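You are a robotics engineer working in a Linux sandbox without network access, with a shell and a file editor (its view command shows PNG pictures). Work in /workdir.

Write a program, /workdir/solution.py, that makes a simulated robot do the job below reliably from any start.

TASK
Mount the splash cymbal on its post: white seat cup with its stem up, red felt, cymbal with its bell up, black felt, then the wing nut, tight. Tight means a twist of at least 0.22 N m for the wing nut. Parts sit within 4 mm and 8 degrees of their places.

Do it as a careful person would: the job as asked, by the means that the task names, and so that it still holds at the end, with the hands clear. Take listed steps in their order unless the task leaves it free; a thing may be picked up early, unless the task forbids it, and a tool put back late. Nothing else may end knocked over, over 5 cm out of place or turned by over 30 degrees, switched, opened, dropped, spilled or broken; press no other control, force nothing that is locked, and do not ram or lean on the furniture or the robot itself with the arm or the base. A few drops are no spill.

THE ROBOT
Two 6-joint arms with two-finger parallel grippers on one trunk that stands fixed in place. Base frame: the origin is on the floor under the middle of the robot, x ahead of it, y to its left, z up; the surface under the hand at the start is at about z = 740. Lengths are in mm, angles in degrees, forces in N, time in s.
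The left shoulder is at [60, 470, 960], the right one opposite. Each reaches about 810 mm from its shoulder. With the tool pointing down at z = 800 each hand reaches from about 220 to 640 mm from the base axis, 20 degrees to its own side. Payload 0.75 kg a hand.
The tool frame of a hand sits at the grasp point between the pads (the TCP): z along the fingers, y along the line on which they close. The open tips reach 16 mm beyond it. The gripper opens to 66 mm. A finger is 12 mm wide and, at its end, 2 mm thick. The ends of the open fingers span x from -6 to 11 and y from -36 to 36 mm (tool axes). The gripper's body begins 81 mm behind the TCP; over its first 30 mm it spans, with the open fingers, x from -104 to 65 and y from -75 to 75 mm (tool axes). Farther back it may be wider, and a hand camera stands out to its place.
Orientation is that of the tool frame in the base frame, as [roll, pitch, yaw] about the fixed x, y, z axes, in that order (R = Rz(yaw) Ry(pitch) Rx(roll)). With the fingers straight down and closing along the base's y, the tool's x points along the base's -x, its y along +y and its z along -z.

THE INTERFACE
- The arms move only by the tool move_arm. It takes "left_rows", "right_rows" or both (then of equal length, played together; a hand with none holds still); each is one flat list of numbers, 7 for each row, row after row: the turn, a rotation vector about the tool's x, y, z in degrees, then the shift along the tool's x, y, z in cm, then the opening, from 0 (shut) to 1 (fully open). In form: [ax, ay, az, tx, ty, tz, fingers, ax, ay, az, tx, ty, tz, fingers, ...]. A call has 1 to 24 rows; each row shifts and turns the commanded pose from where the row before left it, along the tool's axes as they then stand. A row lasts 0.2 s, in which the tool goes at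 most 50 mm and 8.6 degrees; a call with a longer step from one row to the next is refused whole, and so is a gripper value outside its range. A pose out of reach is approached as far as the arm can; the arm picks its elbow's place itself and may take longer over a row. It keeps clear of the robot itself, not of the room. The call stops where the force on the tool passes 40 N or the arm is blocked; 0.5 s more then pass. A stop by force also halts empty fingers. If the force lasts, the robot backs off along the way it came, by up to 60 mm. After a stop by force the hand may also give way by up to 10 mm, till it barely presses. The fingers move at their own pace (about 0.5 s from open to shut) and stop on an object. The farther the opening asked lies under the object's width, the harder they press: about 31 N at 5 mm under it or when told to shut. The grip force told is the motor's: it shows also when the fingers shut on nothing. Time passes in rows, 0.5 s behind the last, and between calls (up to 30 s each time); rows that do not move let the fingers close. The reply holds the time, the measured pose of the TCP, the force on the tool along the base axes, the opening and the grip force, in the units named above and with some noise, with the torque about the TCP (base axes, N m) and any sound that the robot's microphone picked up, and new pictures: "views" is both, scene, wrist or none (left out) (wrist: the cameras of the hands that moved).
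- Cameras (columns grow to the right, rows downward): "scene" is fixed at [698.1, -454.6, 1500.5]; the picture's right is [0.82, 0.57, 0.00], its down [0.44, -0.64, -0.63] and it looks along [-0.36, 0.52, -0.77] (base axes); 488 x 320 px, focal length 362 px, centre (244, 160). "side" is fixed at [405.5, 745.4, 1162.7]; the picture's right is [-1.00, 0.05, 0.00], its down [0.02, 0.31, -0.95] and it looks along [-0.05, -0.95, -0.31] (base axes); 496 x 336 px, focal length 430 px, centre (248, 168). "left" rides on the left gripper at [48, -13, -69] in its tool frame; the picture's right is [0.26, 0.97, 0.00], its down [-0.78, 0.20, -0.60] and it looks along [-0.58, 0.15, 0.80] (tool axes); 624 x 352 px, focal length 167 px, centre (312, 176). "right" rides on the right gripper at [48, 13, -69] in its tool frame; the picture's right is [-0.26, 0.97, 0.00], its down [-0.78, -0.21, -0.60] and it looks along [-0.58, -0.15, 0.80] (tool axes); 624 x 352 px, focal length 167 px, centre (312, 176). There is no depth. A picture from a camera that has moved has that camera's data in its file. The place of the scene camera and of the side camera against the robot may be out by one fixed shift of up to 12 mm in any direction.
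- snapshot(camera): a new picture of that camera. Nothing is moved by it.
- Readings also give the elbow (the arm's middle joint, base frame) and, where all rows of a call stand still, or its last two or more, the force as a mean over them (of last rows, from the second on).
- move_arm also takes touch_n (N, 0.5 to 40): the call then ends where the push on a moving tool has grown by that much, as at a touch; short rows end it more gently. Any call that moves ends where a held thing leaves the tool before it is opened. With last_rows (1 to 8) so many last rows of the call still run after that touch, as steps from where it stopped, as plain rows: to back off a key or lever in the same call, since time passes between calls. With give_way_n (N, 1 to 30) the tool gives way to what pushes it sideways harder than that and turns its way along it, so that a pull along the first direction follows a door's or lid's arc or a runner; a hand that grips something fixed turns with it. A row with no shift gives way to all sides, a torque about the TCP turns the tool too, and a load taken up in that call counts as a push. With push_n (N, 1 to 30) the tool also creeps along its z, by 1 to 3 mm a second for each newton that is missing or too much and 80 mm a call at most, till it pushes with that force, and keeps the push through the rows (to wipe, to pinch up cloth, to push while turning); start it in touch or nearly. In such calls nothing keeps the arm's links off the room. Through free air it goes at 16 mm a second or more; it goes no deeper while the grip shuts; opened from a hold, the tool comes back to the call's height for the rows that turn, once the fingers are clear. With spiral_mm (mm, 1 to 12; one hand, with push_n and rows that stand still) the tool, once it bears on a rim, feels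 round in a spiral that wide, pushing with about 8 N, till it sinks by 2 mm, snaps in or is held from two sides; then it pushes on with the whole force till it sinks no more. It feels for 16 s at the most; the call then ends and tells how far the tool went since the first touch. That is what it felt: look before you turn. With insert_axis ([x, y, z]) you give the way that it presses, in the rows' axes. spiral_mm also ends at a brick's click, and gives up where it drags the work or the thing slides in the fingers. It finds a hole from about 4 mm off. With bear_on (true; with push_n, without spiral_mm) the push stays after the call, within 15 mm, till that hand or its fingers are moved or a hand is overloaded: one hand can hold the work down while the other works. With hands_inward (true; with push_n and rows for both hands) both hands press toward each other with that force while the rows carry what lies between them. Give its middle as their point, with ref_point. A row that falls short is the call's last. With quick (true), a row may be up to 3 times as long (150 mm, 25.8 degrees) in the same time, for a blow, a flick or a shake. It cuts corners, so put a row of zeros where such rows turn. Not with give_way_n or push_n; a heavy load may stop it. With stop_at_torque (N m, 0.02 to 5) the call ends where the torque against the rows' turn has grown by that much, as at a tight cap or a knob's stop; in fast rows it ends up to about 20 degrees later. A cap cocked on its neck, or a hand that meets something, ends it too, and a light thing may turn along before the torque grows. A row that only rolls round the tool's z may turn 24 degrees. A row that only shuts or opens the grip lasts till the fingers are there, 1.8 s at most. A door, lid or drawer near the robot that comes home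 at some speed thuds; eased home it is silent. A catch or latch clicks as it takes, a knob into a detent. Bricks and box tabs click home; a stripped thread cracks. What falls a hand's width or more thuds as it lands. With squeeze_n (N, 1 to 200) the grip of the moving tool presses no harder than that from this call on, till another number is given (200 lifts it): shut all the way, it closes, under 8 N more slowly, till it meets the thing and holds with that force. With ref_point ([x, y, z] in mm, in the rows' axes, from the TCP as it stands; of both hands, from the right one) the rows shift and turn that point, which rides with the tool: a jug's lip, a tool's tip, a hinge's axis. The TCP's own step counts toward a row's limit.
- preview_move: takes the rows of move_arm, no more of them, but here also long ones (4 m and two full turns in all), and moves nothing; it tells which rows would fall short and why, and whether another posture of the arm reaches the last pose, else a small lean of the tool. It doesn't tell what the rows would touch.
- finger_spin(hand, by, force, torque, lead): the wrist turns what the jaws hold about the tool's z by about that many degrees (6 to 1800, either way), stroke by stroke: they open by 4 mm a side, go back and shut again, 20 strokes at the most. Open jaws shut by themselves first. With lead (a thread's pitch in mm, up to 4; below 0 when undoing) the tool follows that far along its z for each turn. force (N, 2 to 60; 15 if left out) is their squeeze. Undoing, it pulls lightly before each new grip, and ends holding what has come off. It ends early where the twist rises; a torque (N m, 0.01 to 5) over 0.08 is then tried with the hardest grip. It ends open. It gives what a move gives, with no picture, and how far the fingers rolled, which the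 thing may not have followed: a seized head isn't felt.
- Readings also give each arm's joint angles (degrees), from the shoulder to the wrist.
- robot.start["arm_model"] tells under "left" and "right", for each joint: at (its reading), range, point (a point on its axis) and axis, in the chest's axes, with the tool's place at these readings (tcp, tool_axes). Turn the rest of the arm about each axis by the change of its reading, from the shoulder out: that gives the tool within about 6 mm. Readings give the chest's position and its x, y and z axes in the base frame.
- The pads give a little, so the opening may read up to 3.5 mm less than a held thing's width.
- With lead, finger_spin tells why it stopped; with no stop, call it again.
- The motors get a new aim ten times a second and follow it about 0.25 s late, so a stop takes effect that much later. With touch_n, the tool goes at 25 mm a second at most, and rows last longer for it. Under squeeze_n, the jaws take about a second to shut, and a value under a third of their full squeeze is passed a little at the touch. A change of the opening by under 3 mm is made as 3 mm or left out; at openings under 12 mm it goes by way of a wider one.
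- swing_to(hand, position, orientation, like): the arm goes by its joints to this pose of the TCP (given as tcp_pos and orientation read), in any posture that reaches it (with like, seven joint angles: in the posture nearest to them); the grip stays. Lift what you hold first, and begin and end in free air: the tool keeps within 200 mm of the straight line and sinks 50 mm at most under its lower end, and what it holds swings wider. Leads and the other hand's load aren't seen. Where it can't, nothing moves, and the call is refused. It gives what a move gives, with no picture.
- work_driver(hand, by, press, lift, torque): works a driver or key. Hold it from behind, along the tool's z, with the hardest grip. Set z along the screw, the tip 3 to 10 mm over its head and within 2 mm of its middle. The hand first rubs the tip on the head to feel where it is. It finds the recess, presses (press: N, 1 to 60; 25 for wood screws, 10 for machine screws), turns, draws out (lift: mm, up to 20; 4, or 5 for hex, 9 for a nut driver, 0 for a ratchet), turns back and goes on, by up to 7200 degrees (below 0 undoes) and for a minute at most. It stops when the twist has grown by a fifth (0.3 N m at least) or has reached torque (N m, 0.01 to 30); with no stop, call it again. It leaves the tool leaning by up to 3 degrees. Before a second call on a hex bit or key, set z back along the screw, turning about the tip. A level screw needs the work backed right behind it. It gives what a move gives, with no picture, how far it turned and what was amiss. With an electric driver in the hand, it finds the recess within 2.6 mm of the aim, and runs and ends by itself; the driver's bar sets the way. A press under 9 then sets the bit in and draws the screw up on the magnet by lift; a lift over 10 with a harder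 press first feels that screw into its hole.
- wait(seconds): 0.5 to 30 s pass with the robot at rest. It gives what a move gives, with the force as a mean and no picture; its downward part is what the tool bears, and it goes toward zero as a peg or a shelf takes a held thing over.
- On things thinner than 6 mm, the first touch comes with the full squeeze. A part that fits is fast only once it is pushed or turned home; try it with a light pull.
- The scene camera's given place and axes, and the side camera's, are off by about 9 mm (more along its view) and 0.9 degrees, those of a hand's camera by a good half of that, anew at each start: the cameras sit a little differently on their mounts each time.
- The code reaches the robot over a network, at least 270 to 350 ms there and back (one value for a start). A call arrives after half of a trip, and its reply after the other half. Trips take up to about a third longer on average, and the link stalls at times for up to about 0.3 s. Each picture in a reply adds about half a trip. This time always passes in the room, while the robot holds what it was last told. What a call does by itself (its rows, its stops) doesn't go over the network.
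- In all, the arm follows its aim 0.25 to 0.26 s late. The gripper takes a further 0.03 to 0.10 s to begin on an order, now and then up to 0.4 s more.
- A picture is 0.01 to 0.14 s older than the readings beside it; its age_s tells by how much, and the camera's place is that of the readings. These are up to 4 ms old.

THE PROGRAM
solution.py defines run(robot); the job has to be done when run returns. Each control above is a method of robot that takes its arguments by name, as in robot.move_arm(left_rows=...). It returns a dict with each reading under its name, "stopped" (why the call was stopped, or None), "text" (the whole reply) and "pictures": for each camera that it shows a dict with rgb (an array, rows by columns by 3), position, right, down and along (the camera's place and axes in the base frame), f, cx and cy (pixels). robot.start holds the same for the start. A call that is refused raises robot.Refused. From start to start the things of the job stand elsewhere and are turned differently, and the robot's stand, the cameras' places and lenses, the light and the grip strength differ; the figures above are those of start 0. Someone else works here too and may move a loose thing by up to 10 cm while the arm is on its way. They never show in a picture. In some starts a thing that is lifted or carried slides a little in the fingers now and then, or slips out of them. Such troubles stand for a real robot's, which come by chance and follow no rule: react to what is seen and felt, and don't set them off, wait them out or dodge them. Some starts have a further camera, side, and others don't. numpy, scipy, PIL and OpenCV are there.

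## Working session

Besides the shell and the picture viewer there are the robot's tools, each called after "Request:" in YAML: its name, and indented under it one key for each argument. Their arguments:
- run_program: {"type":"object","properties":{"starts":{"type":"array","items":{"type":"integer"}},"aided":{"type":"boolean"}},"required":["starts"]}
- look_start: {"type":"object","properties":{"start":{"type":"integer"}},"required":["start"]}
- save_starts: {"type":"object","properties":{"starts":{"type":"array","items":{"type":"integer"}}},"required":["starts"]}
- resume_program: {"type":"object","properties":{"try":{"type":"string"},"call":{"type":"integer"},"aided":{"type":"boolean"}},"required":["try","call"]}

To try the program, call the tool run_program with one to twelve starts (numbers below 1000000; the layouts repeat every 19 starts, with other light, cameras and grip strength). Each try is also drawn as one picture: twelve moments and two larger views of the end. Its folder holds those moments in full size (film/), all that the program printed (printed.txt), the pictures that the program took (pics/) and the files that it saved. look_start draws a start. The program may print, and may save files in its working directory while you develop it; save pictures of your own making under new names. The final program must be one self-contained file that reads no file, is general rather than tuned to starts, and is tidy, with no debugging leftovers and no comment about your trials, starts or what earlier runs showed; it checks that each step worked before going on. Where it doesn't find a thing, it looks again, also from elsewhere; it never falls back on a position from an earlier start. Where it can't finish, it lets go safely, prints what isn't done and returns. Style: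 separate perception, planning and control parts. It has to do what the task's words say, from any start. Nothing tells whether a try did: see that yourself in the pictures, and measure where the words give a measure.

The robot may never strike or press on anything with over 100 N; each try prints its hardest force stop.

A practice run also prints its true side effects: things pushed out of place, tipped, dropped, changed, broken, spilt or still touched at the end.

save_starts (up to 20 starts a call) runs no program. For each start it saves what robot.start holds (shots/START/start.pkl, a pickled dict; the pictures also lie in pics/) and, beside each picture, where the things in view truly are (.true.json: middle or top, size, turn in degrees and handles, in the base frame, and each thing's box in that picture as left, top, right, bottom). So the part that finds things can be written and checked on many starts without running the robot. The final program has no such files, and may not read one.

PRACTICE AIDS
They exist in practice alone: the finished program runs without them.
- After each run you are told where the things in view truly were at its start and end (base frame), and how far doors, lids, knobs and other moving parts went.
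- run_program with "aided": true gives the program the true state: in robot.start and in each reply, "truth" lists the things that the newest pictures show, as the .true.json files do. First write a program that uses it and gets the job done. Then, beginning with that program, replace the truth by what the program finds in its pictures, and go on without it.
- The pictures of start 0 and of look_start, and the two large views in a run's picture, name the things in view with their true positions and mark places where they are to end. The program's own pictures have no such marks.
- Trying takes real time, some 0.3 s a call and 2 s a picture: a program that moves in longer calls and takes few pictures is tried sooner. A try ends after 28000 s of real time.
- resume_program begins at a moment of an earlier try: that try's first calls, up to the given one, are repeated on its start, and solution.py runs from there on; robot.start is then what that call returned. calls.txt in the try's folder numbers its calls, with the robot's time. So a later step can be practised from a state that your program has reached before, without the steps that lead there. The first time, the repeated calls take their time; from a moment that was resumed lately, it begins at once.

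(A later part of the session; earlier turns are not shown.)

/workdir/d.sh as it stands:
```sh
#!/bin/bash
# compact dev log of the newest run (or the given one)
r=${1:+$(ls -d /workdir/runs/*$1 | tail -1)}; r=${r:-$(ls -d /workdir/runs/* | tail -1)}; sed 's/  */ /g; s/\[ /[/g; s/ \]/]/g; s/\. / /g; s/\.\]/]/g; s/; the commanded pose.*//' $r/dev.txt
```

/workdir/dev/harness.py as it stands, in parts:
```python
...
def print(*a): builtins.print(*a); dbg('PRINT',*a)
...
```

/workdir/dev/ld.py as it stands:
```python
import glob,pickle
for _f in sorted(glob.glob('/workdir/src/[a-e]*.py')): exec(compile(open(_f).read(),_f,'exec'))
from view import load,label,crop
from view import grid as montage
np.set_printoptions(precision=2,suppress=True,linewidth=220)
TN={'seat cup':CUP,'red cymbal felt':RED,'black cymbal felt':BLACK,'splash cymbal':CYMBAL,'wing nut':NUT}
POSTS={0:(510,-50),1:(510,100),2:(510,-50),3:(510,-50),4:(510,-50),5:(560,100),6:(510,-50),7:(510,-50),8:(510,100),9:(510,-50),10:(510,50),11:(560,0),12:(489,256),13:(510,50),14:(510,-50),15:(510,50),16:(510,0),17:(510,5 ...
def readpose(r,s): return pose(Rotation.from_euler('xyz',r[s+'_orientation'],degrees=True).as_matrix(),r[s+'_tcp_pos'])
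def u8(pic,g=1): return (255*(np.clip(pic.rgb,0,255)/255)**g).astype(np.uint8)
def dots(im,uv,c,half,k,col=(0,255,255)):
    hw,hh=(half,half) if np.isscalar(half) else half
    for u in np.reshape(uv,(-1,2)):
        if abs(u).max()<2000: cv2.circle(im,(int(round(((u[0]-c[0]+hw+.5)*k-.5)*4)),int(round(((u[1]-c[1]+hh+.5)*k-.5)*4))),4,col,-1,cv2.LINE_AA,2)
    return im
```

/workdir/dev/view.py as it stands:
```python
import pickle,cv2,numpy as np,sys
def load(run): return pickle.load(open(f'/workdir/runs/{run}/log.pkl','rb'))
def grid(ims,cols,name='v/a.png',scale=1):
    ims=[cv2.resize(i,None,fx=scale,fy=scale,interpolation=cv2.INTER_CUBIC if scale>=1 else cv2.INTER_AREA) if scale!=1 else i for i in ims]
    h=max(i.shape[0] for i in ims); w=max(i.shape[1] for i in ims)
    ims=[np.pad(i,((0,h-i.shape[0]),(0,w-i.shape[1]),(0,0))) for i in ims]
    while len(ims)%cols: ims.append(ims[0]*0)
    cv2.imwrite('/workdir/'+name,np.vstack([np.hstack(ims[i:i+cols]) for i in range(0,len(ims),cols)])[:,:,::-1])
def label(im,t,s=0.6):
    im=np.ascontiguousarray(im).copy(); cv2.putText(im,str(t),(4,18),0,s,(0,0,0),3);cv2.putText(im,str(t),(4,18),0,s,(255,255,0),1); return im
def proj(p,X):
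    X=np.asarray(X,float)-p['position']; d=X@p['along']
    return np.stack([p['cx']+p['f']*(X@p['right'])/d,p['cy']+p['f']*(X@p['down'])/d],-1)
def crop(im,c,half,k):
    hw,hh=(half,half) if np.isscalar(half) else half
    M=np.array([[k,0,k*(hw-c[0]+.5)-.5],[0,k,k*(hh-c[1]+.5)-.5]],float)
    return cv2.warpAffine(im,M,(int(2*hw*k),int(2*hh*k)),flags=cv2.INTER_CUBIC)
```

```bash
cd /workdir; cat src/a_geometry.py | sed -n 1,110p; cat dev/lv.py
```

```text
"""Mount a splash cymbal on its post: seat cup, red felt, cymbal, black felt, wing nut.

Parts of this file, in order: geometry, perception, planning, control, the job.
Lengths are in mm and angles in degrees; a pose is a 4 x 4 matrix.
"""
from collections import namedtuple
from copy import copy
from dataclasses import dataclass
from functools import cached_property
from itertools import product

import cv2
import numpy as np
from scipy.ndimage import distance_transform_edt
from scipy.spatial import ConvexHull
from scipy.spatial.transform import Rotation

# ======================================================================================
# Geometry
# ======================================================================================

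X, Y, Z = np.eye(3)
SIDES = ("left", "right")
TABLE = 740.0
FULL_OPENING = 66.0


def norm(v):
    return np.linalg.norm(v, axis=-1)


def unit(v):
    v = np.asarray(v, float)
    return v / (norm(v)[..., None] + 1e-12)


def wrap(angle, period=360.0):
    return (angle + period / 2) % period - period / 2


def rot(vector):
    return cv2.Rodrigues(np.radians(np.asarray(vector, float)))[0]


def rotvec(R):
    return Rotation.from_matrix(R).as_rotvec(degrees=True)


def pose(R=np.eye(3), p=(0, 0, 0)):
    T = np.eye(4)
    T[:3, :3], T[:3, 3] = R, p
    return T


def shift(p):
    return pose(p=p)


def inv(T):
    return pose(T[:3, :3].T, -T[:3, :3].T @ T[:3, 3])


def apply(T, points):
    return np.asarray(points, float) @ T[:3, :3].T + T[:3, 3]


def turn(vector):
    return pose(rot(vector))


def turn_about(point, vector):
    R = rot(vector)
    return pose(R, point - R @ point)


def nudge(T, step):
    """T turned about its own origin by step[:3] and shifted by step[3:], in the outer axes."""
    return pose(rot(step[:3]) @ T[:3, :3], T[:3, 3] + step[3:])


def gap(T, goal):
    """The step that nudges T to goal."""
    return np.r_[rotvec(goal[:3, :3] @ T[:3, :3].T), goal[:3, 3] - T[:3, 3]]


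def between(start, goal, shares):
    """Poses on the straight way from start to goal."""
    step = gap(start, goal)
    return np.array([nudge(start, step * share) for share in shares])


def heading_of(v):
    return np.degrees(np.arctan2(v[1], v[0]))


def direction(heading):
    return rot(Z * heading) @ X


def angle_between(a, b):
    return np.degrees(np.arccos(np.clip(unit(a) @ unit(b), -1, 1)))


def grid(reach, step, axes):
    """Shifts along the given axes, up to reach either way."""
    steps = np.arange(-np.ceil(reach / step), np.ceil(reach / step) + 1) * step
    return np.stack(np.meshgrid(*[steps] * len(axes)), -1).reshape(-1, len(axes)) @ np.array(axes)


def ring(radius, z=0.0, count=48):
from ld import *
def views(run):
    L=load(run); out=[]
    for e in L['views']:
        rgb=cv2.imdecode(e['jpg'],1)[...,::-1]
        P=e['pose']; d=dict(rgb=rgb,f=e['f'],cx=e['centre'][0]+.5,cy=e['centre'][1]+.5,position=P[:3,3],right=P[:3,0],down=P[:3,1],along=P[:3,2])
        v=View(d,e['side'],e['read'],e['q'],e['opening'],e['mount']); v.e=e; out.append(v)
    return L,out
if __name__=='__main__':
    import sys
    run=sorted(glob.glob('/workdir/runs/*'+sys.argv[1]))[-1].split('/')[-1]; L,V=views(run); ims=[]
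    ns=eval(sys.argv[2]); half=int(sys.argv[3]) if len(sys.argv)>3 else 0
    for v in V:
        if v.e['n'] in ns:
            fits=v.e['fits']; c=v.project(apply(fits[-1][1],SHAPES[fits[-1][0]].middle)) if fits and half else v.project(apply(v.tool,TIP)) if half else v.centre
            h=half or (312,176); k=200/half if half else 1
            im=crop(u8(v,0.8),c,h,k); bare,fg=v.close_up()
            for n,T in fits: dots(im,v.project(bare.outline(NUT_FROM_NEAR if n==NUT else SHAPES[n],T,fg).points),c,h,k)
            ims.append(label(im,v.e['n']))
    montage(ims,min(len(ims),4 if half else 3))
```

```bash
cd /workdir/dev; export OMP_NUM_THREADS=1; python lv.py 032_start1 "[350,525,528,571,624]" 70; cd ..; python - <<'E'
import pickle,numpy as np
np.set_printoptions(precision=1,suppress=True,linewidth=200)
L=pickle.load(open('runs/032_start1/log.pkl','rb'))
for i,(n,k,r) in enumerate(L['calls'][:45]):
    if 'left_tcp_pos' in r: print(i,n,r['left_tcp_pos'],r['left_orientation'],r['left_opening'],r['left_contact_force'],r['left_ft_torque'][2])
E
```

```text
0 wait [510.5, 101.0, 866.6] [178.2, 19.8, 111.2] 65.7 [-0.6, 0.5, 0.3] -0.01
1 swing_to [510.1, 100.9, 866.5] [178.4, 19.8, 111.2] 65.7 [0.1, 0.2, -0.3] -0.03
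4 move_arm [513.1, 95.5, 870.7] [179.1, 0.1, 111.4] 65.7 [-6.3, 4.8, -0.8] 0.0
5 move_arm [513.1, 105.7, 866.8] [179.8, 1.1, -104.8] 65.7 [7.6, -6.2, -0.5] 0.0
6 move_arm [513.1, 105.7, 867.1] [179.9, 1.1, -98.8] 65.7 [6.1, -4.7, -0.9] -0.02
7 move_arm [512.3, 105.1, 866.6] [-180.0, 1.0, -98.5] 65.7 [6.9, -7.2, 0.0] 0.0
8 move_arm [511.6, 105.2, 866.8] [179.9, 0.9, -98.5] 25.6 [4.3, -3.2, -1.7] 0.0
9 move_arm [511.2, 104.6, 867.1] [179.8, 0.8, -112.9] 25.6 [1.6, -1.5, -1.5] 0.0
10 move_arm [512.5, 103.8, 873.0] [179.9, 0.8, -127.7] 24.1 [7.2, -5.3, 0.1] 0.04
11 move_arm [512.6, 103.8, 873.0] [179.9, 0.8, -128.0] 24.0 [5.0, -4.8, -1.2] 0.15
12 move_arm [512.6, 103.8, 873.0] [179.9, 0.8, -128.1] 24.0 [5.3, -3.6, -0.7] 0.16
13 move_arm [512.6, 103.8, 873.0] [180.0, 0.8, -128.5] 24.1 [5.4, -4.4, -1.3] 0.23
14 move_arm [512.6, 103.7, 873.0] [-180.0, 0.8, -128.7] 24.1 [5.5, -4.1, -0.5] 0.27
15 move_arm [512.6, 103.7, 873.0] [-180.0, 0.8, -128.9] 24.1 [4.5, -4.2, -0.2] 0.27
16 move_arm [512.7, 103.6, 873.0] [-180.0, 0.8, -129.4] 24.4 [5.4, -4.4, -0.2] 0.32
17 move_arm [512.6, 103.6, 873.0] [-179.9, 0.8, -129.4] 24.4 [3.9, -4.2, -1.0] 0.31
18 move_arm [512.6, 103.8, 873.2] [180.0, 0.8, -130.7] 24.0 [0.1, 1.4, -3.5] 0.11
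19 move_arm [512.4, 104.2, 873.4] [179.9, 0.8, -131.6] 23.6 [5.2, -4.3, 1.2] 0.01
20 move_arm [513.1, 104.8, 873.6] [179.8, 0.8, -146.1] 24.3 [-1.1, 2.3, -3.8] 0.09
21 move_arm [513.4, 104.2, 875.7] [179.9, 0.8, -146.6] 23.4 [-1.6, 2.8, -3.7] 0.04
22 move_arm [513.4, 104.5, 876.5] [179.9, 0.9, -147.4] 23.4 [7.0, -3.7, 0.7] 0.04
23 move_arm [513.5, 104.4, 876.2] [180.0, 0.9, -147.9] 23.4 [7.2, -4.7, 0.9] 0.04
24 move_arm [513.5, 104.4, 876.2] [180.0, 0.9, -147.9] 23.4 [6.5, -4.7, 0.2] 0.03
25 move_arm [513.6, 104.4, 876.3] [-180.0, 0.9, -148.4] 23.6 [1.5, 0.3, -1.3] 0.07
26 move_arm [513.7, 104.4, 876.6] [-180.0, 0.9, -148.9] 23.4 [0.1, 1.5, -1.7] 0.04
27 move_arm [514.0, 104.2, 875.2] [180.0, 0.9, -149.4] 23.6 [8.2, -6.2, 1.2] 0.03
28 move_arm [514.0, 104.3, 875.1] [-180.0, 0.9, -149.8] 23.6 [5.5, -4.1, -1.3] 0.06
29 move_arm [514.0, 104.4, 875.2] [-180.0, 0.9, -149.8] 23.6 [7.2, -4.3, -0.9] 0.04
30 move_arm [514.7, 103.9, 875.3] [-179.9, 1.1, -164.9] 23.7 [7.9, -6.5, 1.5] 0.01
31 move_arm [514.4, 104.0, 875.5] [180.0, 1.0, -165.3] 23.8 [1.6, -0.2, -2.7] 0.08
32 move_arm [514.7, 103.8, 875.6] [-179.9, 1.1, -165.7] 23.4 [9.4, -5.6, -0.1] 0.04
33 move_arm [514.1, 104.1, 874.3] [180.0, 1.0, -166.2] 23.7 [3.6, -2.7, -2.6] 0.06
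34 move_arm [514.2, 104.1, 873.8] [-179.9, 1.0, -166.6] 23.6 [10.0, -8.4, 2.5] 0.05
35 move_arm [513.4, 104.0, 876.7] [180.0, 0.8, -167.2] 23.6 [-1.0, 1.9, -1.4] 0.09
36 move_arm [513.5, 103.9, 877.1] [-180.0, 0.8, -167.4] 23.4 [4.3, -3.3, 0.5] 0.02
37 move_arm [513.5, 103.8, 874.7] [-179.9, 0.8, -167.9] 23.6 [8.8, -7.1, 1.0] 0.04
38 move_arm [513.5, 103.8, 874.8] [-179.9, 0.8, -168.4] 23.6 [1.5, -1.0, -2.0] 0.05
39 move_arm [513.9, 103.7, 876.3] [-180.0, 1.0, -168.8] 23.6 [-0.9, 0.9, -1.8] 0.06
40 move_arm [514.8, 105.9, 879.7] [179.5, 0.9, 176.4] 26.1 [-4.0, 4.9, -0.8] 0.02
41 move_arm [515.1, 105.4, 880.1] [179.7, 1.0, 175.8] 25.9 [4.1, -2.2, 1.8] 0.01
42 move_arm [514.6, 105.3, 880.6] [179.6, 0.9, 175.3] 26.1 [-4.1, 3.5, -0.7] 0.04
43 move_arm [514.6, 105.2, 880.8] [179.7, 0.9, 175.3] 26.1 [0.2, 1.0, -0.4] 0.01
44 move_arm [515.8, 106.7, 876.7] [179.6, 1.0, 174.8] 25.9 [9.1, -3.7, 3.2] 0.06
```

View /workdir/v/a.png

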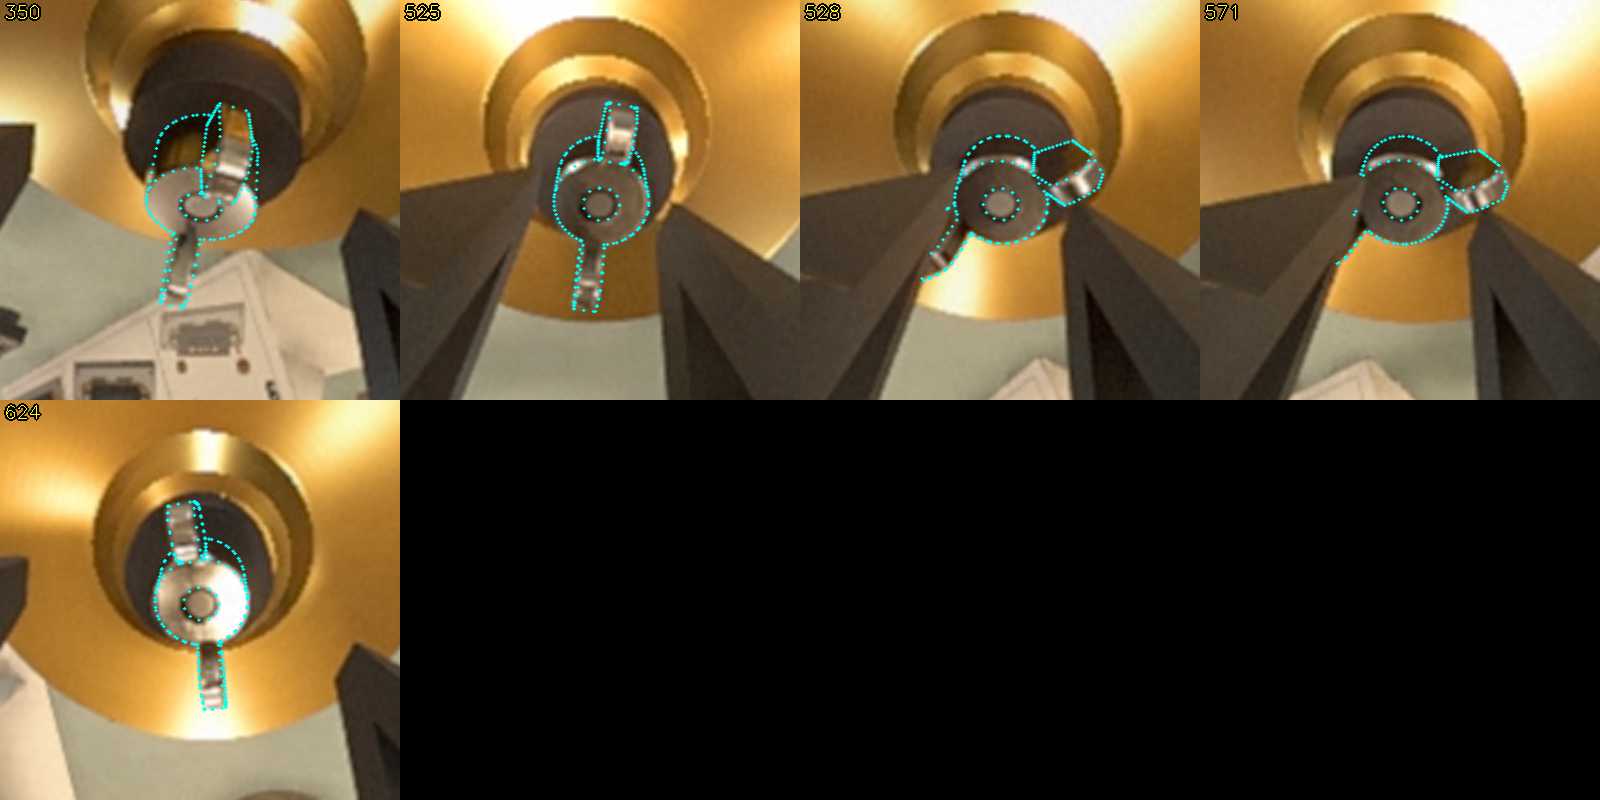

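```bash
cd /workdir; for s in 0 1 2 3 4 6; do echo == $s; ./d.sh 029_start$s | grep -E "find|recognise wing|PRINT" | head -24 | cut -c1-150; done
```

```text
== 0
#26 find post [503.9 -52.3 742.3] y-0 t0 
#26 find cymbal [464.7 157.8 793.7] y-0 t0 true [466 162 794] y-100 t0 z44
#26 find red felt [552.3 -226.8 746] y-0 t0 true [554 -228 746] y-51 t0 z0
#26 find black felt [448.4 -169.4 746] y0 t0 true [462 -162 746] y18 t0 z0
#26 find seat cup [366.9 -56.7 756] y0 t0 true [368 -63 756] y-102 t0 z0
#26 find wing nut [621.9 -116.5 750.5] y-157 t90 true [621 -116 750] y-157 t90 z0
#31 recognise wing nut [0.27, 0.57] [621.8 -116.5 750.5] y-158 t90 true [621 -116 750] y-157 t90 z0
#34 recognise wing nut [0.61] [621.5 -116.7 750.5] y-157 t90 true [621 -116 750] y-157 t90 z0
#36 recognise wing nut [0.66] [622.1 -116.3 750.5] y-156 t90 true [621 -116 750] y-157 t90 z0
#38 recognise wing nut [0.6] [621.4 -116.5 750.5] y-157 t90 true [621 -116 750] y-157 t90 z0
#52 recognise wing nut [0.29, 0.66] [369.2 -178.4 750.5] y-16 t90 true [371 -178 750] y-17 t90 z0
#58 recognise wing nut [0.72] [368.9 -179.3 750.5] y-18 t90 true [371 -178 750] y-17 t90 z0
#60 recognise wing nut [0.62] [368.8 -179.3 750.5] y-16 t90 true [371 -178 750] y-17 t90 z0
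#62 recognise wing nut [0.68] [369 -179.6 750.5] y-18 t90 true [371 -178 750] y-17 t90 z0
#81 recognise wing nut [0.56, 0.33] [373.1 -180.8 752.5] y102 t0 true [375 -180 753] y-79 t0 z0
#141 recognise wing nut [0.5, 0.32] [373.1 -180.7 752.5] y102 t0 true [375 -180 753] y-79 t0 z0
#202 recognise wing nut [0.62] [373.2 -180.8 752.5] y101 t0 true [375 -180 753] y-79 t0 z0
#204 recognise wing nut [0.72] [373.3 -180.8 752.5] y101 t0 true [375 -180 753] y-79 t0 z0
#206 recognise wing nut [0.49] [373.2 -180.9 752.5] y101 t0 true [375 -180 753] y-79 t0 z0
#263 PRINT wing nut: it would not go onto the rod; trying again
#271 find wing nut False true [376 -178 753] y-79 t0 z0
#275 find wing nut [373.8 -177.8 752.5] y100 t0 true [376 -178 753] y-79 t0 z0
#278 recognise wing nut [0.52, 0.32] [373.7 -178.1 752.5] y101 t0 true [376 -178 753] y-79 t0 z0
#284 recognise wing nut [0.58] [374 -178.1 752.5] y101 t0 true [376 -178 753] y-79 t0 z0
== 1
#26 find post [512.5 103.3 742.4] y0 t0 
#26 find cymbal [473.7 321.8 793.8] y0 t0 true [469 321 794] y-111 t0 z44
#26 find red felt [473 209.7 746] y0 t0 true [463 203 746] y-75 t0 z0
#26 find black felt [337.6 -147.1 746] y0 t0 true [352 -152 746] y-17 t0 z0
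#26 find seat cup [373 41.3 756] y-0 t0 true [379 36 756] y58 t0 z0
#26 find wing nut [508.6 -119.1 750.5] y-66 t90 true [506 -117 750] y-67 t90 z0
#30 recognise wing nut [0.27, 0.55] [508.1 -120.7 750.5] y-69 t90 true [506 -117 750] y-67 t90 z0
#34 recognise wing nut [0.53] [508.2 -118.7 750.5] y-67 t90 true [506 -117 750] y-67 t90 z0
#36 recognise wing nut [0.54] [508.7 -118.8 750.5] y-68 t90 true [506 -117 750] y-67 t90 z0
#38 recognise wing nut [0.6] [508.8 -118.7 750.5] y-67 t90 true [506 -117 750] y-67 t90 z0
#54 recognise wing nut [0.44, 0.25] [352.7 -0.4 752.5] y118 t0 true [351 1 753] y118 t0 z0
#118 recognise wing nut [0.46, 0.29] [351.8 -0.3 752.5] y118 t0 true [351 1 753] y118 t0 z0
#180 recognise wing nut [0.5] [352.2 0.1 752.5] y118 t0 true [351 1 753] y118 t0 z0
#182 recognise wing nut [0.56] [351.6 0.9 752.5] y118 t0 true [351 1 753] y118 t0 z0
#184 recognise wing nut [0.36] [352.4 0 752.5] y118 t0 true [351 1 753] y118 t0 z0
#424 PRINT wing nut: stopped in row 3 (left hand): the force on the tool passed its limit at 40 N (the readings are from after the stop)
#442 PRINT wing nut: stopped in row 3 (left hand): the force on the tool passed its limit at 45 N (the readings are from after the stop)
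== 2
#26 find post [520.3 -48.3 742.4] y-0 t0 
#26 find cymbal [370.4 146.5 793.7] y0 t0 true [383 144 794] y-109 t0 z44
#26 find red felt [375.5 -299.8 746] y0 t0 true [390 -314 746] y42 t0 z0
#26 find black felt [408.2 -115.5 746] y-0 t0 true [423 -121 746] y49 t0 z0
#26 find seat cup [388.4 -28.4 756] y0 t0 true [382 -41 756] y104 t0 z0
#26 find wing nut [608.5 -95.8 750.5] y-60 t90 true [608 -98 750] y-62 t90 z0
#31 recognise wing nut [0.29, 0.56] [605.6 -96.6 750.5] y-59 t90 true [608 -98 750] y-62 t90 z0
#36 recognise wing nut [0.6] [609 -96 750.5] y-62 t90 true [608 -98 750] y-62 t90 z0
#38 recognise wing nut [0.02] False true [583 -142 750] y-50 t90 z0
#38 PRINT wing nut: the wing nut is no longer where it was; trying again
#41 find wing nut False true [583 -142 750] y-50 t90 z0
#47 find wing nut [582.8 -139.4 750.5] y-49 t90 true [583 -142 750] y-50 t90 z0
#53 recognise wing nut [0.25, 0.52] [583.7 -139.7 750.5] y-50 t90 true [583 -142 750] y-50 t90 z0
#58 recognise wing nut [0.47] [583.9 -140.2 750.5] y-52 t90 true [583 -142 750] y-50 t90 z0
#60 recognise wing nut [0.6] [584.1 -139.9 750.5] y-51 t90 true [583 -142 750] y-50 t90 z0
#62 recognise wing nut [0.5] [583.4 -139.8 750.5] y-50 t90 true [583 -142 750] y-50 t90 z0
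#79 recognise wing nut [0.63, 0.33] [382.7 -213.6 752.5] y157 t0 true [383 -215 753] y158 t0 z0
#131 PRINT red felt: it does not sit on the post; trying again
#147 recognise wing nut [0.59, 0.3] [382.8 -213.5 752.5] y158 t0 true [383 -215 753] y158 t0 z0
#209 recognise wing nut [0.62] [382.5 -212.7 752.5] y158 t0 true [383 -215 753] y158 t0 z0
#211 recognise wing nut [0.42] [382.6 -212.8 752.5] y158 t0 true [383 -215 753] y158 t0 z0
#213 recognise wing nut [0.54] [382.9 -212.7 752.5] y158 t0 true [383 -215 753] y158 t0 z0
#389 PRINT wing nut: stopped in row 3 (right hand): the force on the tool passed its limit at 40 N (the readings are from after the stop)
#498 PRINT wing nut: stopped in row 2 (right hand): the force on the tool passed its limit at 44 N (the readings are from after the stop)
== 3
#26 find post [499.6 -70.8 742.3] y-0 t0 
#26 find cymbal [389.6 117 793.7] y0 t0 true [398 134 794] y-108 t0 z44
#26 find red felt [478.1 -298.9 746] y0 t0 true [512 -323 746] y-65 t0 z0
#26 find black felt [562.8 -107.4 746] y-0 t0 true [581 -127 746] y35 t0 z0
#26 find seat cup [450.1 -177.9 756] y-0 t0 true [486 -194 756] y142 t0 z0
#26 find wing nut [575.1 -136.6 750.5] y-180 t90 true [364 -281 750] y54 t90 z0
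#31 recognise wing nut [0.25, 0.46] [576.3 -137.6 750.5] y168 t90 true [364 -281 750] y54 t90 z0
#34 recognise wing nut [0.26] False true [364 -281 750] y54 t90 z0
#34 PRINT wing nut: the wing nut is no longer where it was; trying again
#36 find wing nut False true [364 -281 750] y54 t90 z0
#39 find wing nut [579.4 -138.8 750.5] y-139 t90 true [364 -281 750] y54 t90 z0
#42 recognise wing nut [0.28, 0.47] [574.7 -137.4 750.5] y-153 t90 true [364 -281 750] y54 t90 z0
#45 recognise wing nut [0.45] [579.4 -140 750.5] y-139 t90 true [364 -281 750] y54 t90 z0
#47 recognise wing nut [0.38] [579.2 -140.3 750.5] y-141 t90 true [364 -281 750] y54 t90 z0
#49 recognise wing nut [0.39] [578.6 -138 750.5] y-129 t90 true [364 -281 750] y54 t90 z0
#54 PRINT wing nut: the grip missed; trying again
#57 find wing nut False true [364 -281 750] y54 t90 z0
#60 find wing nut [433.1 -411.2 750.5] y51 t90 true [364 -281 750] y54 t90 z0
#63 recognise wing nut [0.42, 0.25] [436.9 -398.1 752.5] y11 t0 true [364 -281 750] y54 t90 z0
#63 PRINT wing nut: it lies where no hand can take it; trying again
#66 find wing nut False true [364 -281 750] y54 t90 z0
#69 find wing nut [163.6 -133.6 750.5] y26 t90 true [364 -281 750] y54 t90 z0
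#72 recognise wing nut [-0.0, 0.08] False true [364 -281 750] y54 t90 z0
#72 find wing nut [360.4 -286.5 750.5] y51 t90 true [364 -281 750] y54 t90 z0
== 4
#26 find post [495.9 -38.3 742.3] y-0 t0 
#26 find cymbal [455.4 44.4 793.8] y0 t0 true [450 50 794] y-75 t0 z44
#26 find red felt [575.3 -126.2 746] y0 t0 true [587 -141 746] y157 t0 z0
#26 find black felt [394.9 -308.3 746] y-0 t0 true [392 -307 746] y-177 t0 z0
#26 find seat cup [499.7 163.3 756] y0 t0 true [487 168 756] y114 t0 z0
#26 find wing nut [415.3 -58.6 750.5] y55 t90 true [417 -55 750] y54 t90 z0
#30 recognise wing nut [0.18, 0.55] [414.5 -57.7 750.5] y54 t90 true [417 -55 750] y54 t90 z0
#34 recognise wing nut [0.44] [414.1 -58.3 750.5] y54 t90 true [417 -55 750] y54 t90 z0
#36 recognise wing nut [0.65] [414.1 -58.5 750.5] y54 t90 true [417 -55 750] y54 t90 z0
#38 recognise wing nut [0.58] [414.2 -58.4 750.5] y53 t90 true [417 -55 750] y54 t90 z0
#51 recognise wing nut [0.25, 0.55] [446.5 -259 750.5] y170 t90 true [449 -255 750] y171 t90 z0
#54 recognise wing nut [None] False true [449 -255 750] y171 t90 z0
#54 PRINT wing nut: the wing nut is no longer where it was; trying again
#57 find wing nut False true [449 -255 750] y171 t90 z0
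#60 find wing nut [445.3 -259.9 750.5] y170 t90 true [449 -255 750] y171 t90 z0
#63 recognise wing nut [0.25, 0.59] [445.7 -259.6 750.5] y171 t90 true [449 -255 750] y171 t90 z0
#66 recognise wing nut [None] False true [449 -255 750] y171 t90 z0
#66 PRINT wing nut: the wing nut is no longer where it was; trying again
#69 find wing nut False true [449 -255 750] y171 t90 z0
#72 find wing nut [445.1 -259.6 750.5] y171 t90 true [449 -255 750] y171 t90 z0
#75 recognise wing nut [0.27, 0.59] [445.8 -259.5 750.5] y171 t90 true [449 -255 750] y171 t90 z0
#78 recognise wing nut [None] False true [449 -255 750] y171 t90 z0
#78 PRINT wing nut: the wing nut is no longer where it was; trying again
#81 find wing nut False true [449 -255 750] y171 t90 z0
== 6
#26 find post [508.9 -49.5 742.3] y0 t0 
#26 find cymbal [399.3 102.6 793.8] y-0 t0 true [391 102 794] y-91 t0 z44
#26 find red felt [520.6 -207.5 746] y-0 t0 true [537 -196 746] y-68 t0 z0
#26 find black felt [391.4 -16.2 746] y0 t0 true [392 -21 746] y133 t0 z0
#26 find seat cup [494.4 -132.1 756] y-0 t0 true [503 -126 756] y-46 t0 z0
#26 find wing nut [387.3 -121.5 750.5] y-50 t90 true [384 -120 750] y-50 t90 z0
#30 recognise wing nut [0.28, 0.65] [386.6 -120.8 750.5] y-50 t90 true [384 -120 750] y-50 t90 z0
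#34 recognise wing nut [0.58] [385.8 -121.3 750.5] y-53 t90 true [384 -120 750] y-50 t90 z0
#36 recognise wing nut [0.63] [385.5 -121.4 750.5] y-49 t90 true [384 -120 750] y-50 t90 z0
#38 recognise wing nut [0.47] [385.6 -122.3 750.5] y-52 t90 true [384 -120 750] y-50 t90 z0
#54 recognise wing nut [0.59, 0.3] [385.9 -253.5 752.5] y1 t0 true [384 -252 753] y1 t0 z0
#97 PRINT red felt: the grip missed; trying again
#100 find red felt False true [537 -196 746] y-68 t0 z0
#108 find red felt [539.3 -195.5 746] y-0 t0 true [537 -196 746] y-68 t0 z0
#153 recognise wing nut [0.48, 0.29] [385.1 -252.4 752.5] y1 t0 true [384 -252 753] y1 t0 z0
#215 recognise wing nut [0.43] [385.1 -251.9 752.5] y2 t0 true [384 -252 753] y1 t0 z0
#217 recognise wing nut [0.6] [384.7 -252.3 752.5] y1 t0 true [384 -252 753] y1 t0 z0
#219 recognise wing nut [0.32] False true [384 -252 753] y1 t0 z0
#219 PRINT wing nut: the wing nut is no longer where it was; trying again
#222 find wing nut False true [384 -252 753] y1 t0 z0
#228 find wing nut [470.3 -404.7 752.5] y89 t0 true [384 -252 753] y1 t0 z0
#234 recognise wing nut [0.17, 0.05] False true [384 -252 753] y1 t0 z0
#234 find wing nut [473.8 -436.4 750.5] y80 t90 true [384 -252 753] y1 t0 z0
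#237 recognise wing nut [0.37, 0.17] [464.7 -427.8 752.5] y92 t0 true [384 -252 753] y1 t0 z0
```

```bash
cd /workdir; cat dev/ld.py | cut -c1-200; cat dev/sg.py; sed -n 110,204p src/a_geometry.py
```

```text
import glob,pickle
for _f in sorted(glob.glob('/workdir/src/[a-e]*.py')): exec(compile(open(_f).read(),_f,'exec'))
from view import load,label,crop
from view import grid as montage
np.set_printoptions(precision=2,suppress=True,linewidth=220)
TN={'seat cup':CUP,'red cymbal felt':RED,'black cymbal felt':BLACK,'splash cymbal':CYMBAL,'wing nut':NUT}
POSTS={0:(510,-50),1:(510,100),2:(510,-50),3:(510,-50),4:(510,-50),5:(560,100),6:(510,-50),7:(510,-50),8:(510,100),9:(510,-50),10:(510,50),11:(560,0),12:(489,256),13:(510,50),14:(510,-50),15:(510,50),
def readpose(r,s): return pose(Rotation.from_euler('xyz',r[s+'_orientation'],degrees=True).as_matrix(),r[s+'_tcp_pos'])
def u8(pic,g=1): return (255*(np.clip(pic.rgb,0,255)/255)**g).astype(np.uint8)
def dots(im,uv,c,half,k,col=(0,255,255)):
    hw,hh=(half,half) if np.isscalar(half) else half
    for u in np.reshape(uv,(-1,2)):
        if abs(u).max()<2000: cv2.circle(im,(int(round(((u[0]-c[0]+hw+.5)*k-.5)*4)),int(round(((u[1]-c[1]+hh+.5)*k-.5)*4))),4,col,-1,cv2.LINE_AA,2)
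    return im
from ld import *
for run in ('026_start0','026_start5','026_start10','026_start2'):
    L=load(run); K={k:Kinematics(L['model'][k],np.array([0,0,960.])) for k in SIDES}
    q={}; D={s:[] for s in SIDES}
    for i,(name,k,r) in enumerate(L['calls']):
        if name=='swing_to' and k['hand'] in q and not r.get('stopped'):
            s=k['hand']; like=np.array(k['like'])[[0,1,3,4,5,6]]
            T=readpose(r,s); qq=K[s].inverse(T,like); _,p,a=K[s].chain(qq)
            D[s].append((qq-like,qq-q[s],np.r_[0,World._gravity_torques(T,p,a),0]))
        for s in SIDES:
            if f'{s}_joint angles' in r: q[s]=np.array(r[f'{s}_joint angles'])[[0,1,3,4,5,6]]
    for s in SIDES:
        if len(D[s])<10: continue
        d=np.array(D[s]); o=[]
        for j in range(6):
            ok=abs(d[:,1,j])>3; y=d[ok,0,j]; sg=np.sign(d[ok,1,j]); t=d[ok,2,j]
            if ok.sum()<6: continue
            f=lambda A:(lambda c:(c,np.std(y-A@c)))(np.linalg.lstsq(A,y,rcond=None)[0])
            c1,e1=f(np.c_[y*0+1,sg]); c2,e2=f(np.c_[y*0+1,sg,t,t*sg])
            o.append(f'j{j} {c1} {e1:.2f}'+(f' | {c2} {e2:.2f} t{t.min():.1f}..{t.max():.1f}' if j in(1,2) else ''))
        print(run,s,len(d),'\n   '.join(o))
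def ring(radius, z=0.0, count=48):
    angles = np.arange(count) * 2 * np.pi / count
    return np.c_[radius * np.cos(angles), radius * np.sin(angles), np.full(count, float(z))]


def along_loop(corners, spacing):
    """Evenly spaced points round a closed polygon, and its direction at each."""
    sides = np.roll(corners, -1, 0) - corners
    ends = np.cumsum(norm(sides))
    count = max(8, int(ends[-1] / spacing))
    at = (np.arange(count) + 0.5) * ends[-1] / count
    side = np.searchsorted(ends, at)
    tangents = unit(sides[side])
    return corners[side] + sides[side] - (ends[side] - at)[:, None] * tangents, tangents


def hand_axes(heading, tilt=0.0, roll=0.0):
    """Fingers down, then raised by tilt toward heading, then rolled about themselves."""
    return rot(Z * heading) @ rot(-Y * tilt) @ np.diag([-1.0, 1.0, -1.0]) @ rot(Z * roll)


def hand_at(point, R, on_tool):
    """The hand's pose with axes R that brings a point of the tool to the given point."""
    return pose(R, point - R @ on_tool)


class Kinematics:
    """One arm: waist, shoulder, elbow and a spherical wrist, as the robot's model gives them."""

    JOINTS = [0, 1, 3, 4, 5, 6]

    def __init__(self, model, chest):
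        pick = lambda key: np.array(model[key], float)[self.JOINTS]
        self.at, self.range = pick("at"), pick("range")
        self.points, self.axes = pick("point") + chest, unit(pick("axis"))
        R = Rotation.from_matrix(np.transpose(model["tool_axes"])).as_matrix()
        self.tool = pose(R, np.add(model["tcp"], chest))
        self.shoulder, elbow, wrist = self.points[[1, 2, 4]]
        self.upper, self.fore = norm(elbow - self.shoulder), norm(wrist - elbow)
        self.wrist_in_tool = apply(inv(self.tool), wrist)
        pitch = np.cross(Z, wrist - self.shoulder)
        self.signs = np.sign((self.axes * [Z, pitch, pitch, wrist - elbow, pitch, R[:, 2]]).sum(1))
        self.zero = self.at - self.signs * self._angles(self.tool, np.sign(self.at[4]))

    def chain(self, q):
        """The tool's pose, and a point and the direction of each joint's axis."""
        T, points, axes = np.eye(4), [], []
        for point, axis, angle in zip(self.points, self.axes, q - self.at):
            points.append(apply(T, point))
            axes.append(T[:3, :3] @ axis)
            T = T @ turn_about(point, axis * angle)
        return T @ self.tool, np.array(points), np.array(axes)

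    def forward(self, q):
        return self.chain(q)[0]

    def gravity(self, q):
        """The torques of the arm's weight about shoulder, elbow, forearm and wrist, in N m."""
        tool, points, axes = self.chain(q)
        centres = [points[1:3].mean(0), 0.7 * points[2] + 0.3 * points[4], 0.3 * points[2] + 0.7 * points[4],
                   apply(tool, [-8, 0, -110])]
        arms = ((centres - points[1:5, None]) * np.cross(axes[1:5], Z)[:, None]).sum(2)
        return np.triu(arms) @ [8, 4, 4, 8] / 1000

    def _wrist(self, T):
        return T[..., :3, :3] @ self.wrist_in_tool + T[..., :3, 3] - self.shoulder

    def slack(self, T):
        """How much farther the wrist could go from the shoulder."""
        return self.upper + self.fore - norm(self._wrist(T))

    def _angles(self, T, bend):
        w = self._wrist(T)
        a, b, d = self.upper, self.fore, np.minimum(norm(w), self.upper + self.fore)
        heading, rise = np.arctan2(w[..., 1], w[..., 0]), np.arctan2(w[..., 2], norm(w[..., :2]))
        upper = rise + np.arccos(np.clip((a * a + d * d - b * b) / (2 * a * d), -1, 1))
        fore = rise - np.arccos(np.clip((b * b + d * d - a * a) / (2 * b * d), -1, 1))
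        along = np.stack([np.cos(heading) * np.cos(fore), np.sin(heading) * np.cos(fore), np.sin(fore)], -1)
        across = unit(np.cross(Z, w))
        M = np.stack([along, across, np.cross(along, across)], -2) @ T[..., :3, :3]
        roll = np.arctan2(bend * M[..., 1, 2], -bend * M[..., 2, 2])
        pitch = bend * np.arccos(np.clip(M[..., 0, 2], -1, 1))
        spin = np.arctan2(bend * M[..., 0, 1], -bend * M[..., 0, 0])
        return np.degrees(np.stack([heading, -upper, upper - fore, roll, pitch, spin], -1))

    def postures(self, T):
        """The joint angles for poses T with the wrist bent either way; they may exceed the joints' range."""
        return wrap(self.zero + self.signs * np.stack([self._angles(T, 1), self._angles(T, -1)]))

    def inverse(self, T, near):
        return min(near + wrap(self.postures(T) - near), key=lambda q: abs(q - near).sum())

    def leeway(self, q, joints=slice(None)):
        """How far the joints are from their ends."""
        return np.minimum(q - self.range[:, 0], self.range[:, 1] - q)[..., joints].min(-1)
```

```bash
cd /workdir; ./d.sh 029_start3 | head -24 | cut -c1-150; ls runs/029_start3 runs/023_start40; ls runs/029_start3/pics | head -5; head -c 600 runs/029_start3/calls.txt; cat runs/029_start3/pics/$(ls runs/029_start3/pics | grep json | head -1); cat dev/pl.py; ls -t dev | head -12
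```

```text
#26 find post [499.6 -70.8 742.3] y-0 t0 
#26 find cymbal [389.6 117 793.7] y0 t0 true [398 134 794] y-108 t0 z44
#26 find red felt [478.1 -298.9 746] y0 t0 true [512 -323 746] y-65 t0 z0
#26 find black felt [562.8 -107.4 746] y-0 t0 true [581 -127 746] y35 t0 z0
#26 find seat cup [450.1 -177.9 756] y-0 t0 true [486 -194 756] y142 t0 z0
#26 look l [366 296 1049] corr [6.4 -3.9 -2.1] pYB
#26 look l [395 129 1047] corr [-11.7 4.1 4.7] PYRbC
#26 look l [396 90 1039] corr [0.2 0.2 -0.1] Y
#26 look l [464 139 1043] corr [0.3 0.6 -0.7] PYRbC
#26 look l [395 90 1043] corr [0.5 -0.1 0.2] PYRbC
#26 look l [330 -21 1038] corr [-0.5 -0.3 0.1] PYC
#26 look r [364 -318 1061] corr [4.3 -16.6 11.1] pRC
#26 look r [398 -129 1052] corr [-9.5 16.8 -10.2] PYRC
#26 look r [399 -86 1043] corr [3.9 2 0.3] PRbC
#26 look r [470 -139 1048] corr [-1 0.7 1.7] PYRC
#26 look r [397 -88 1044] corr [-0.2 0.9 -0.3] PYC
#26 look r [332 25 1040] corr [0.1 0.9 -0.4] PYRbC
#26 find wing nut [575.1 -136.6 750.5] y-180 t90 true [364 -281 750] y54 t90 z0
#26 route 3
#31 look r [549 -147 844] corr [2 -0 -1.3] RC
#31 recognise wing nut [0.25, 0.46] [576.3 -137.6 750.5] y168 t90 true [364 -281 750] y54 t90 z0
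#31 PLAN cymbal right 90 70 65 3
#31 PLAN cymbal right 90 70 65 3
#31 STEP wing nut make_ready
runs/023_start40:
calls.txt
dev.txt
film
film.png
log.pkl
pics
printed.txt
solution.py

runs/029_start3:
calls.txt
dev.txt
film
film.png
pics
printed.txt
solution.py
000_left.json
000_left.png
000_right.json
000_right.png
000_scene.json
1 1.6 s swing_to
2 4.0 s swing_to
3 4.4 s snapshot
4 6.2 s swing_to
5 6.5 s snapshot
6 9.1 s swing_to
7 9.4 s snapshot
8 12.3 s swing_to
9 12.7 s snapshot
10 14.9 s swing_to
11 15.2 s snapshot
12 17.6 s swing_to
13 18.0 s snapshot
14 20.4 s swing_to
15 22.1 s swing_to
16 22.4 s snapshot
17 24.2 s swing_to
18 24.5 s snapshot
19 27.1 s swing_to
20 27.5 s snapshot
21 30.4 s swing_to
22 30.8 s snapshot
23 32.9 s swing_to
24 33.2 s snapshot
25 35.6 s swing_to
26 36.0 s snapshot
27 55.6 s swing_to
28 57.2 s swing_to
29 58.5 s swing_to
30 59.5 s move_arm
31 59.9 s snapshot
32 66.9 s swing_to
33 68.2 {"position": [243.0, -7.4, 1121.9], "right": [-0.2543, 0.967, 0.0159], "down": [0.7807, 0.1955, 0.5937], "along": [0.5709, 0.1634, -0.8046], "f": 166.7, "cx": 312.0, "cy": 176.0, "age_s": 0.041}from ld import *
import time,sys
def world(s):
    w=pickle.load(open(f'/tmp/w{s}.pkl','rb'))
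    K={k:Kinematics(w['model'][k],np.array([0,0,960.])) for k in SIDES}; W=World(K); W.state,W.covariance,W.attitudes=w['state'],w['cov'],w['att']
    M=HeightMap(); M.heights=w['heights']; M.carve([],W.things())
    park={k:min(K[k].postures(pose(hand_axes(0),[330,380*sg,1080])),key=lambda q:abs(q[3])) for k,sg in zip(SIDES,(1,-1))}
    return W,M,park,w['mounts']
def desc(m):
    T=m.start@m.grasp.hand; G=m.goal@m.grasp.hand
    return f"{m.grasp.side[0]} {m.cost:.0f} t{angle_between(T[:3,2],-Z):.0f}"+('' if m.mounts else f" w{m.grasp.width:.0f}>{m.goal[:2,3].round().astype(int)}{'up' if upright(m.goal) else 'lie'}")
if __name__=='__main__':
  for s in eval(sys.argv[1]):
    W,M,park,mounts=world(s); t0=time.time(); out=[]
    if RED not in W.attitudes: W.put(RED,shift([430,-250,TABLE]),1)
    if s==50: W.put(NUT,shift([554,239,0])@attitudes(NUT,0)[3],1)
    P=W.place(POST); seat={n:shift([*P[:2,3],TABLE+SEATS[n]]) for n in PARTS}
    for n in (NUT,BLACK,RED,CUP):
        before=PARTS[:PARTS.index(n)]
        for k in range(3):
            now=Room(W,M,W.things([n]),park); atp=Room(W,M,W.things([n,POST,*before]),park); last=atp.furnished([(SHAPES[POST],P)]+[(SHAPES[b],seat[b]) for b in before])
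            m=plan_part(n,W.place(n),seat[n],now,last,atp); out.append(f'{n[:3]} '+desc(m))
            if m.mounts: break
            W.put(n,m.goal if not upright(m.goal) else shift([*m.goal[:2,3],TABLE])@turn(Z*heading_of(m.goal[:3,0])),1)
    for n in (CUP,RED): W.stack(n,seat[n])
    g=plan_cymbal(W.place(CYMBAL),P[:3,3],Room(W,M,W.things([CYMBAL,REST,POST,*W.on_post]),park),[(SHAPES[n],W.place(n)) for n in (POST,CUP,RED)],[(SHAPES[REST],W.place(REST))]); out.append(f'cym {g.side[0]} {g.cost:.0f} r{g.roll} {g.taking}>{g.placing}')
    print(s%19,' | '.join(o for o in out if o[:3] in('cym','sea')),f'{time.time()-t0:.0f}s',flush=True)
x1.py
harness.py
lv.py
sub.py
sg.py
n1.py
sw.py
ld.py
pl3.py
pl.py
pl2.py
body.py
```

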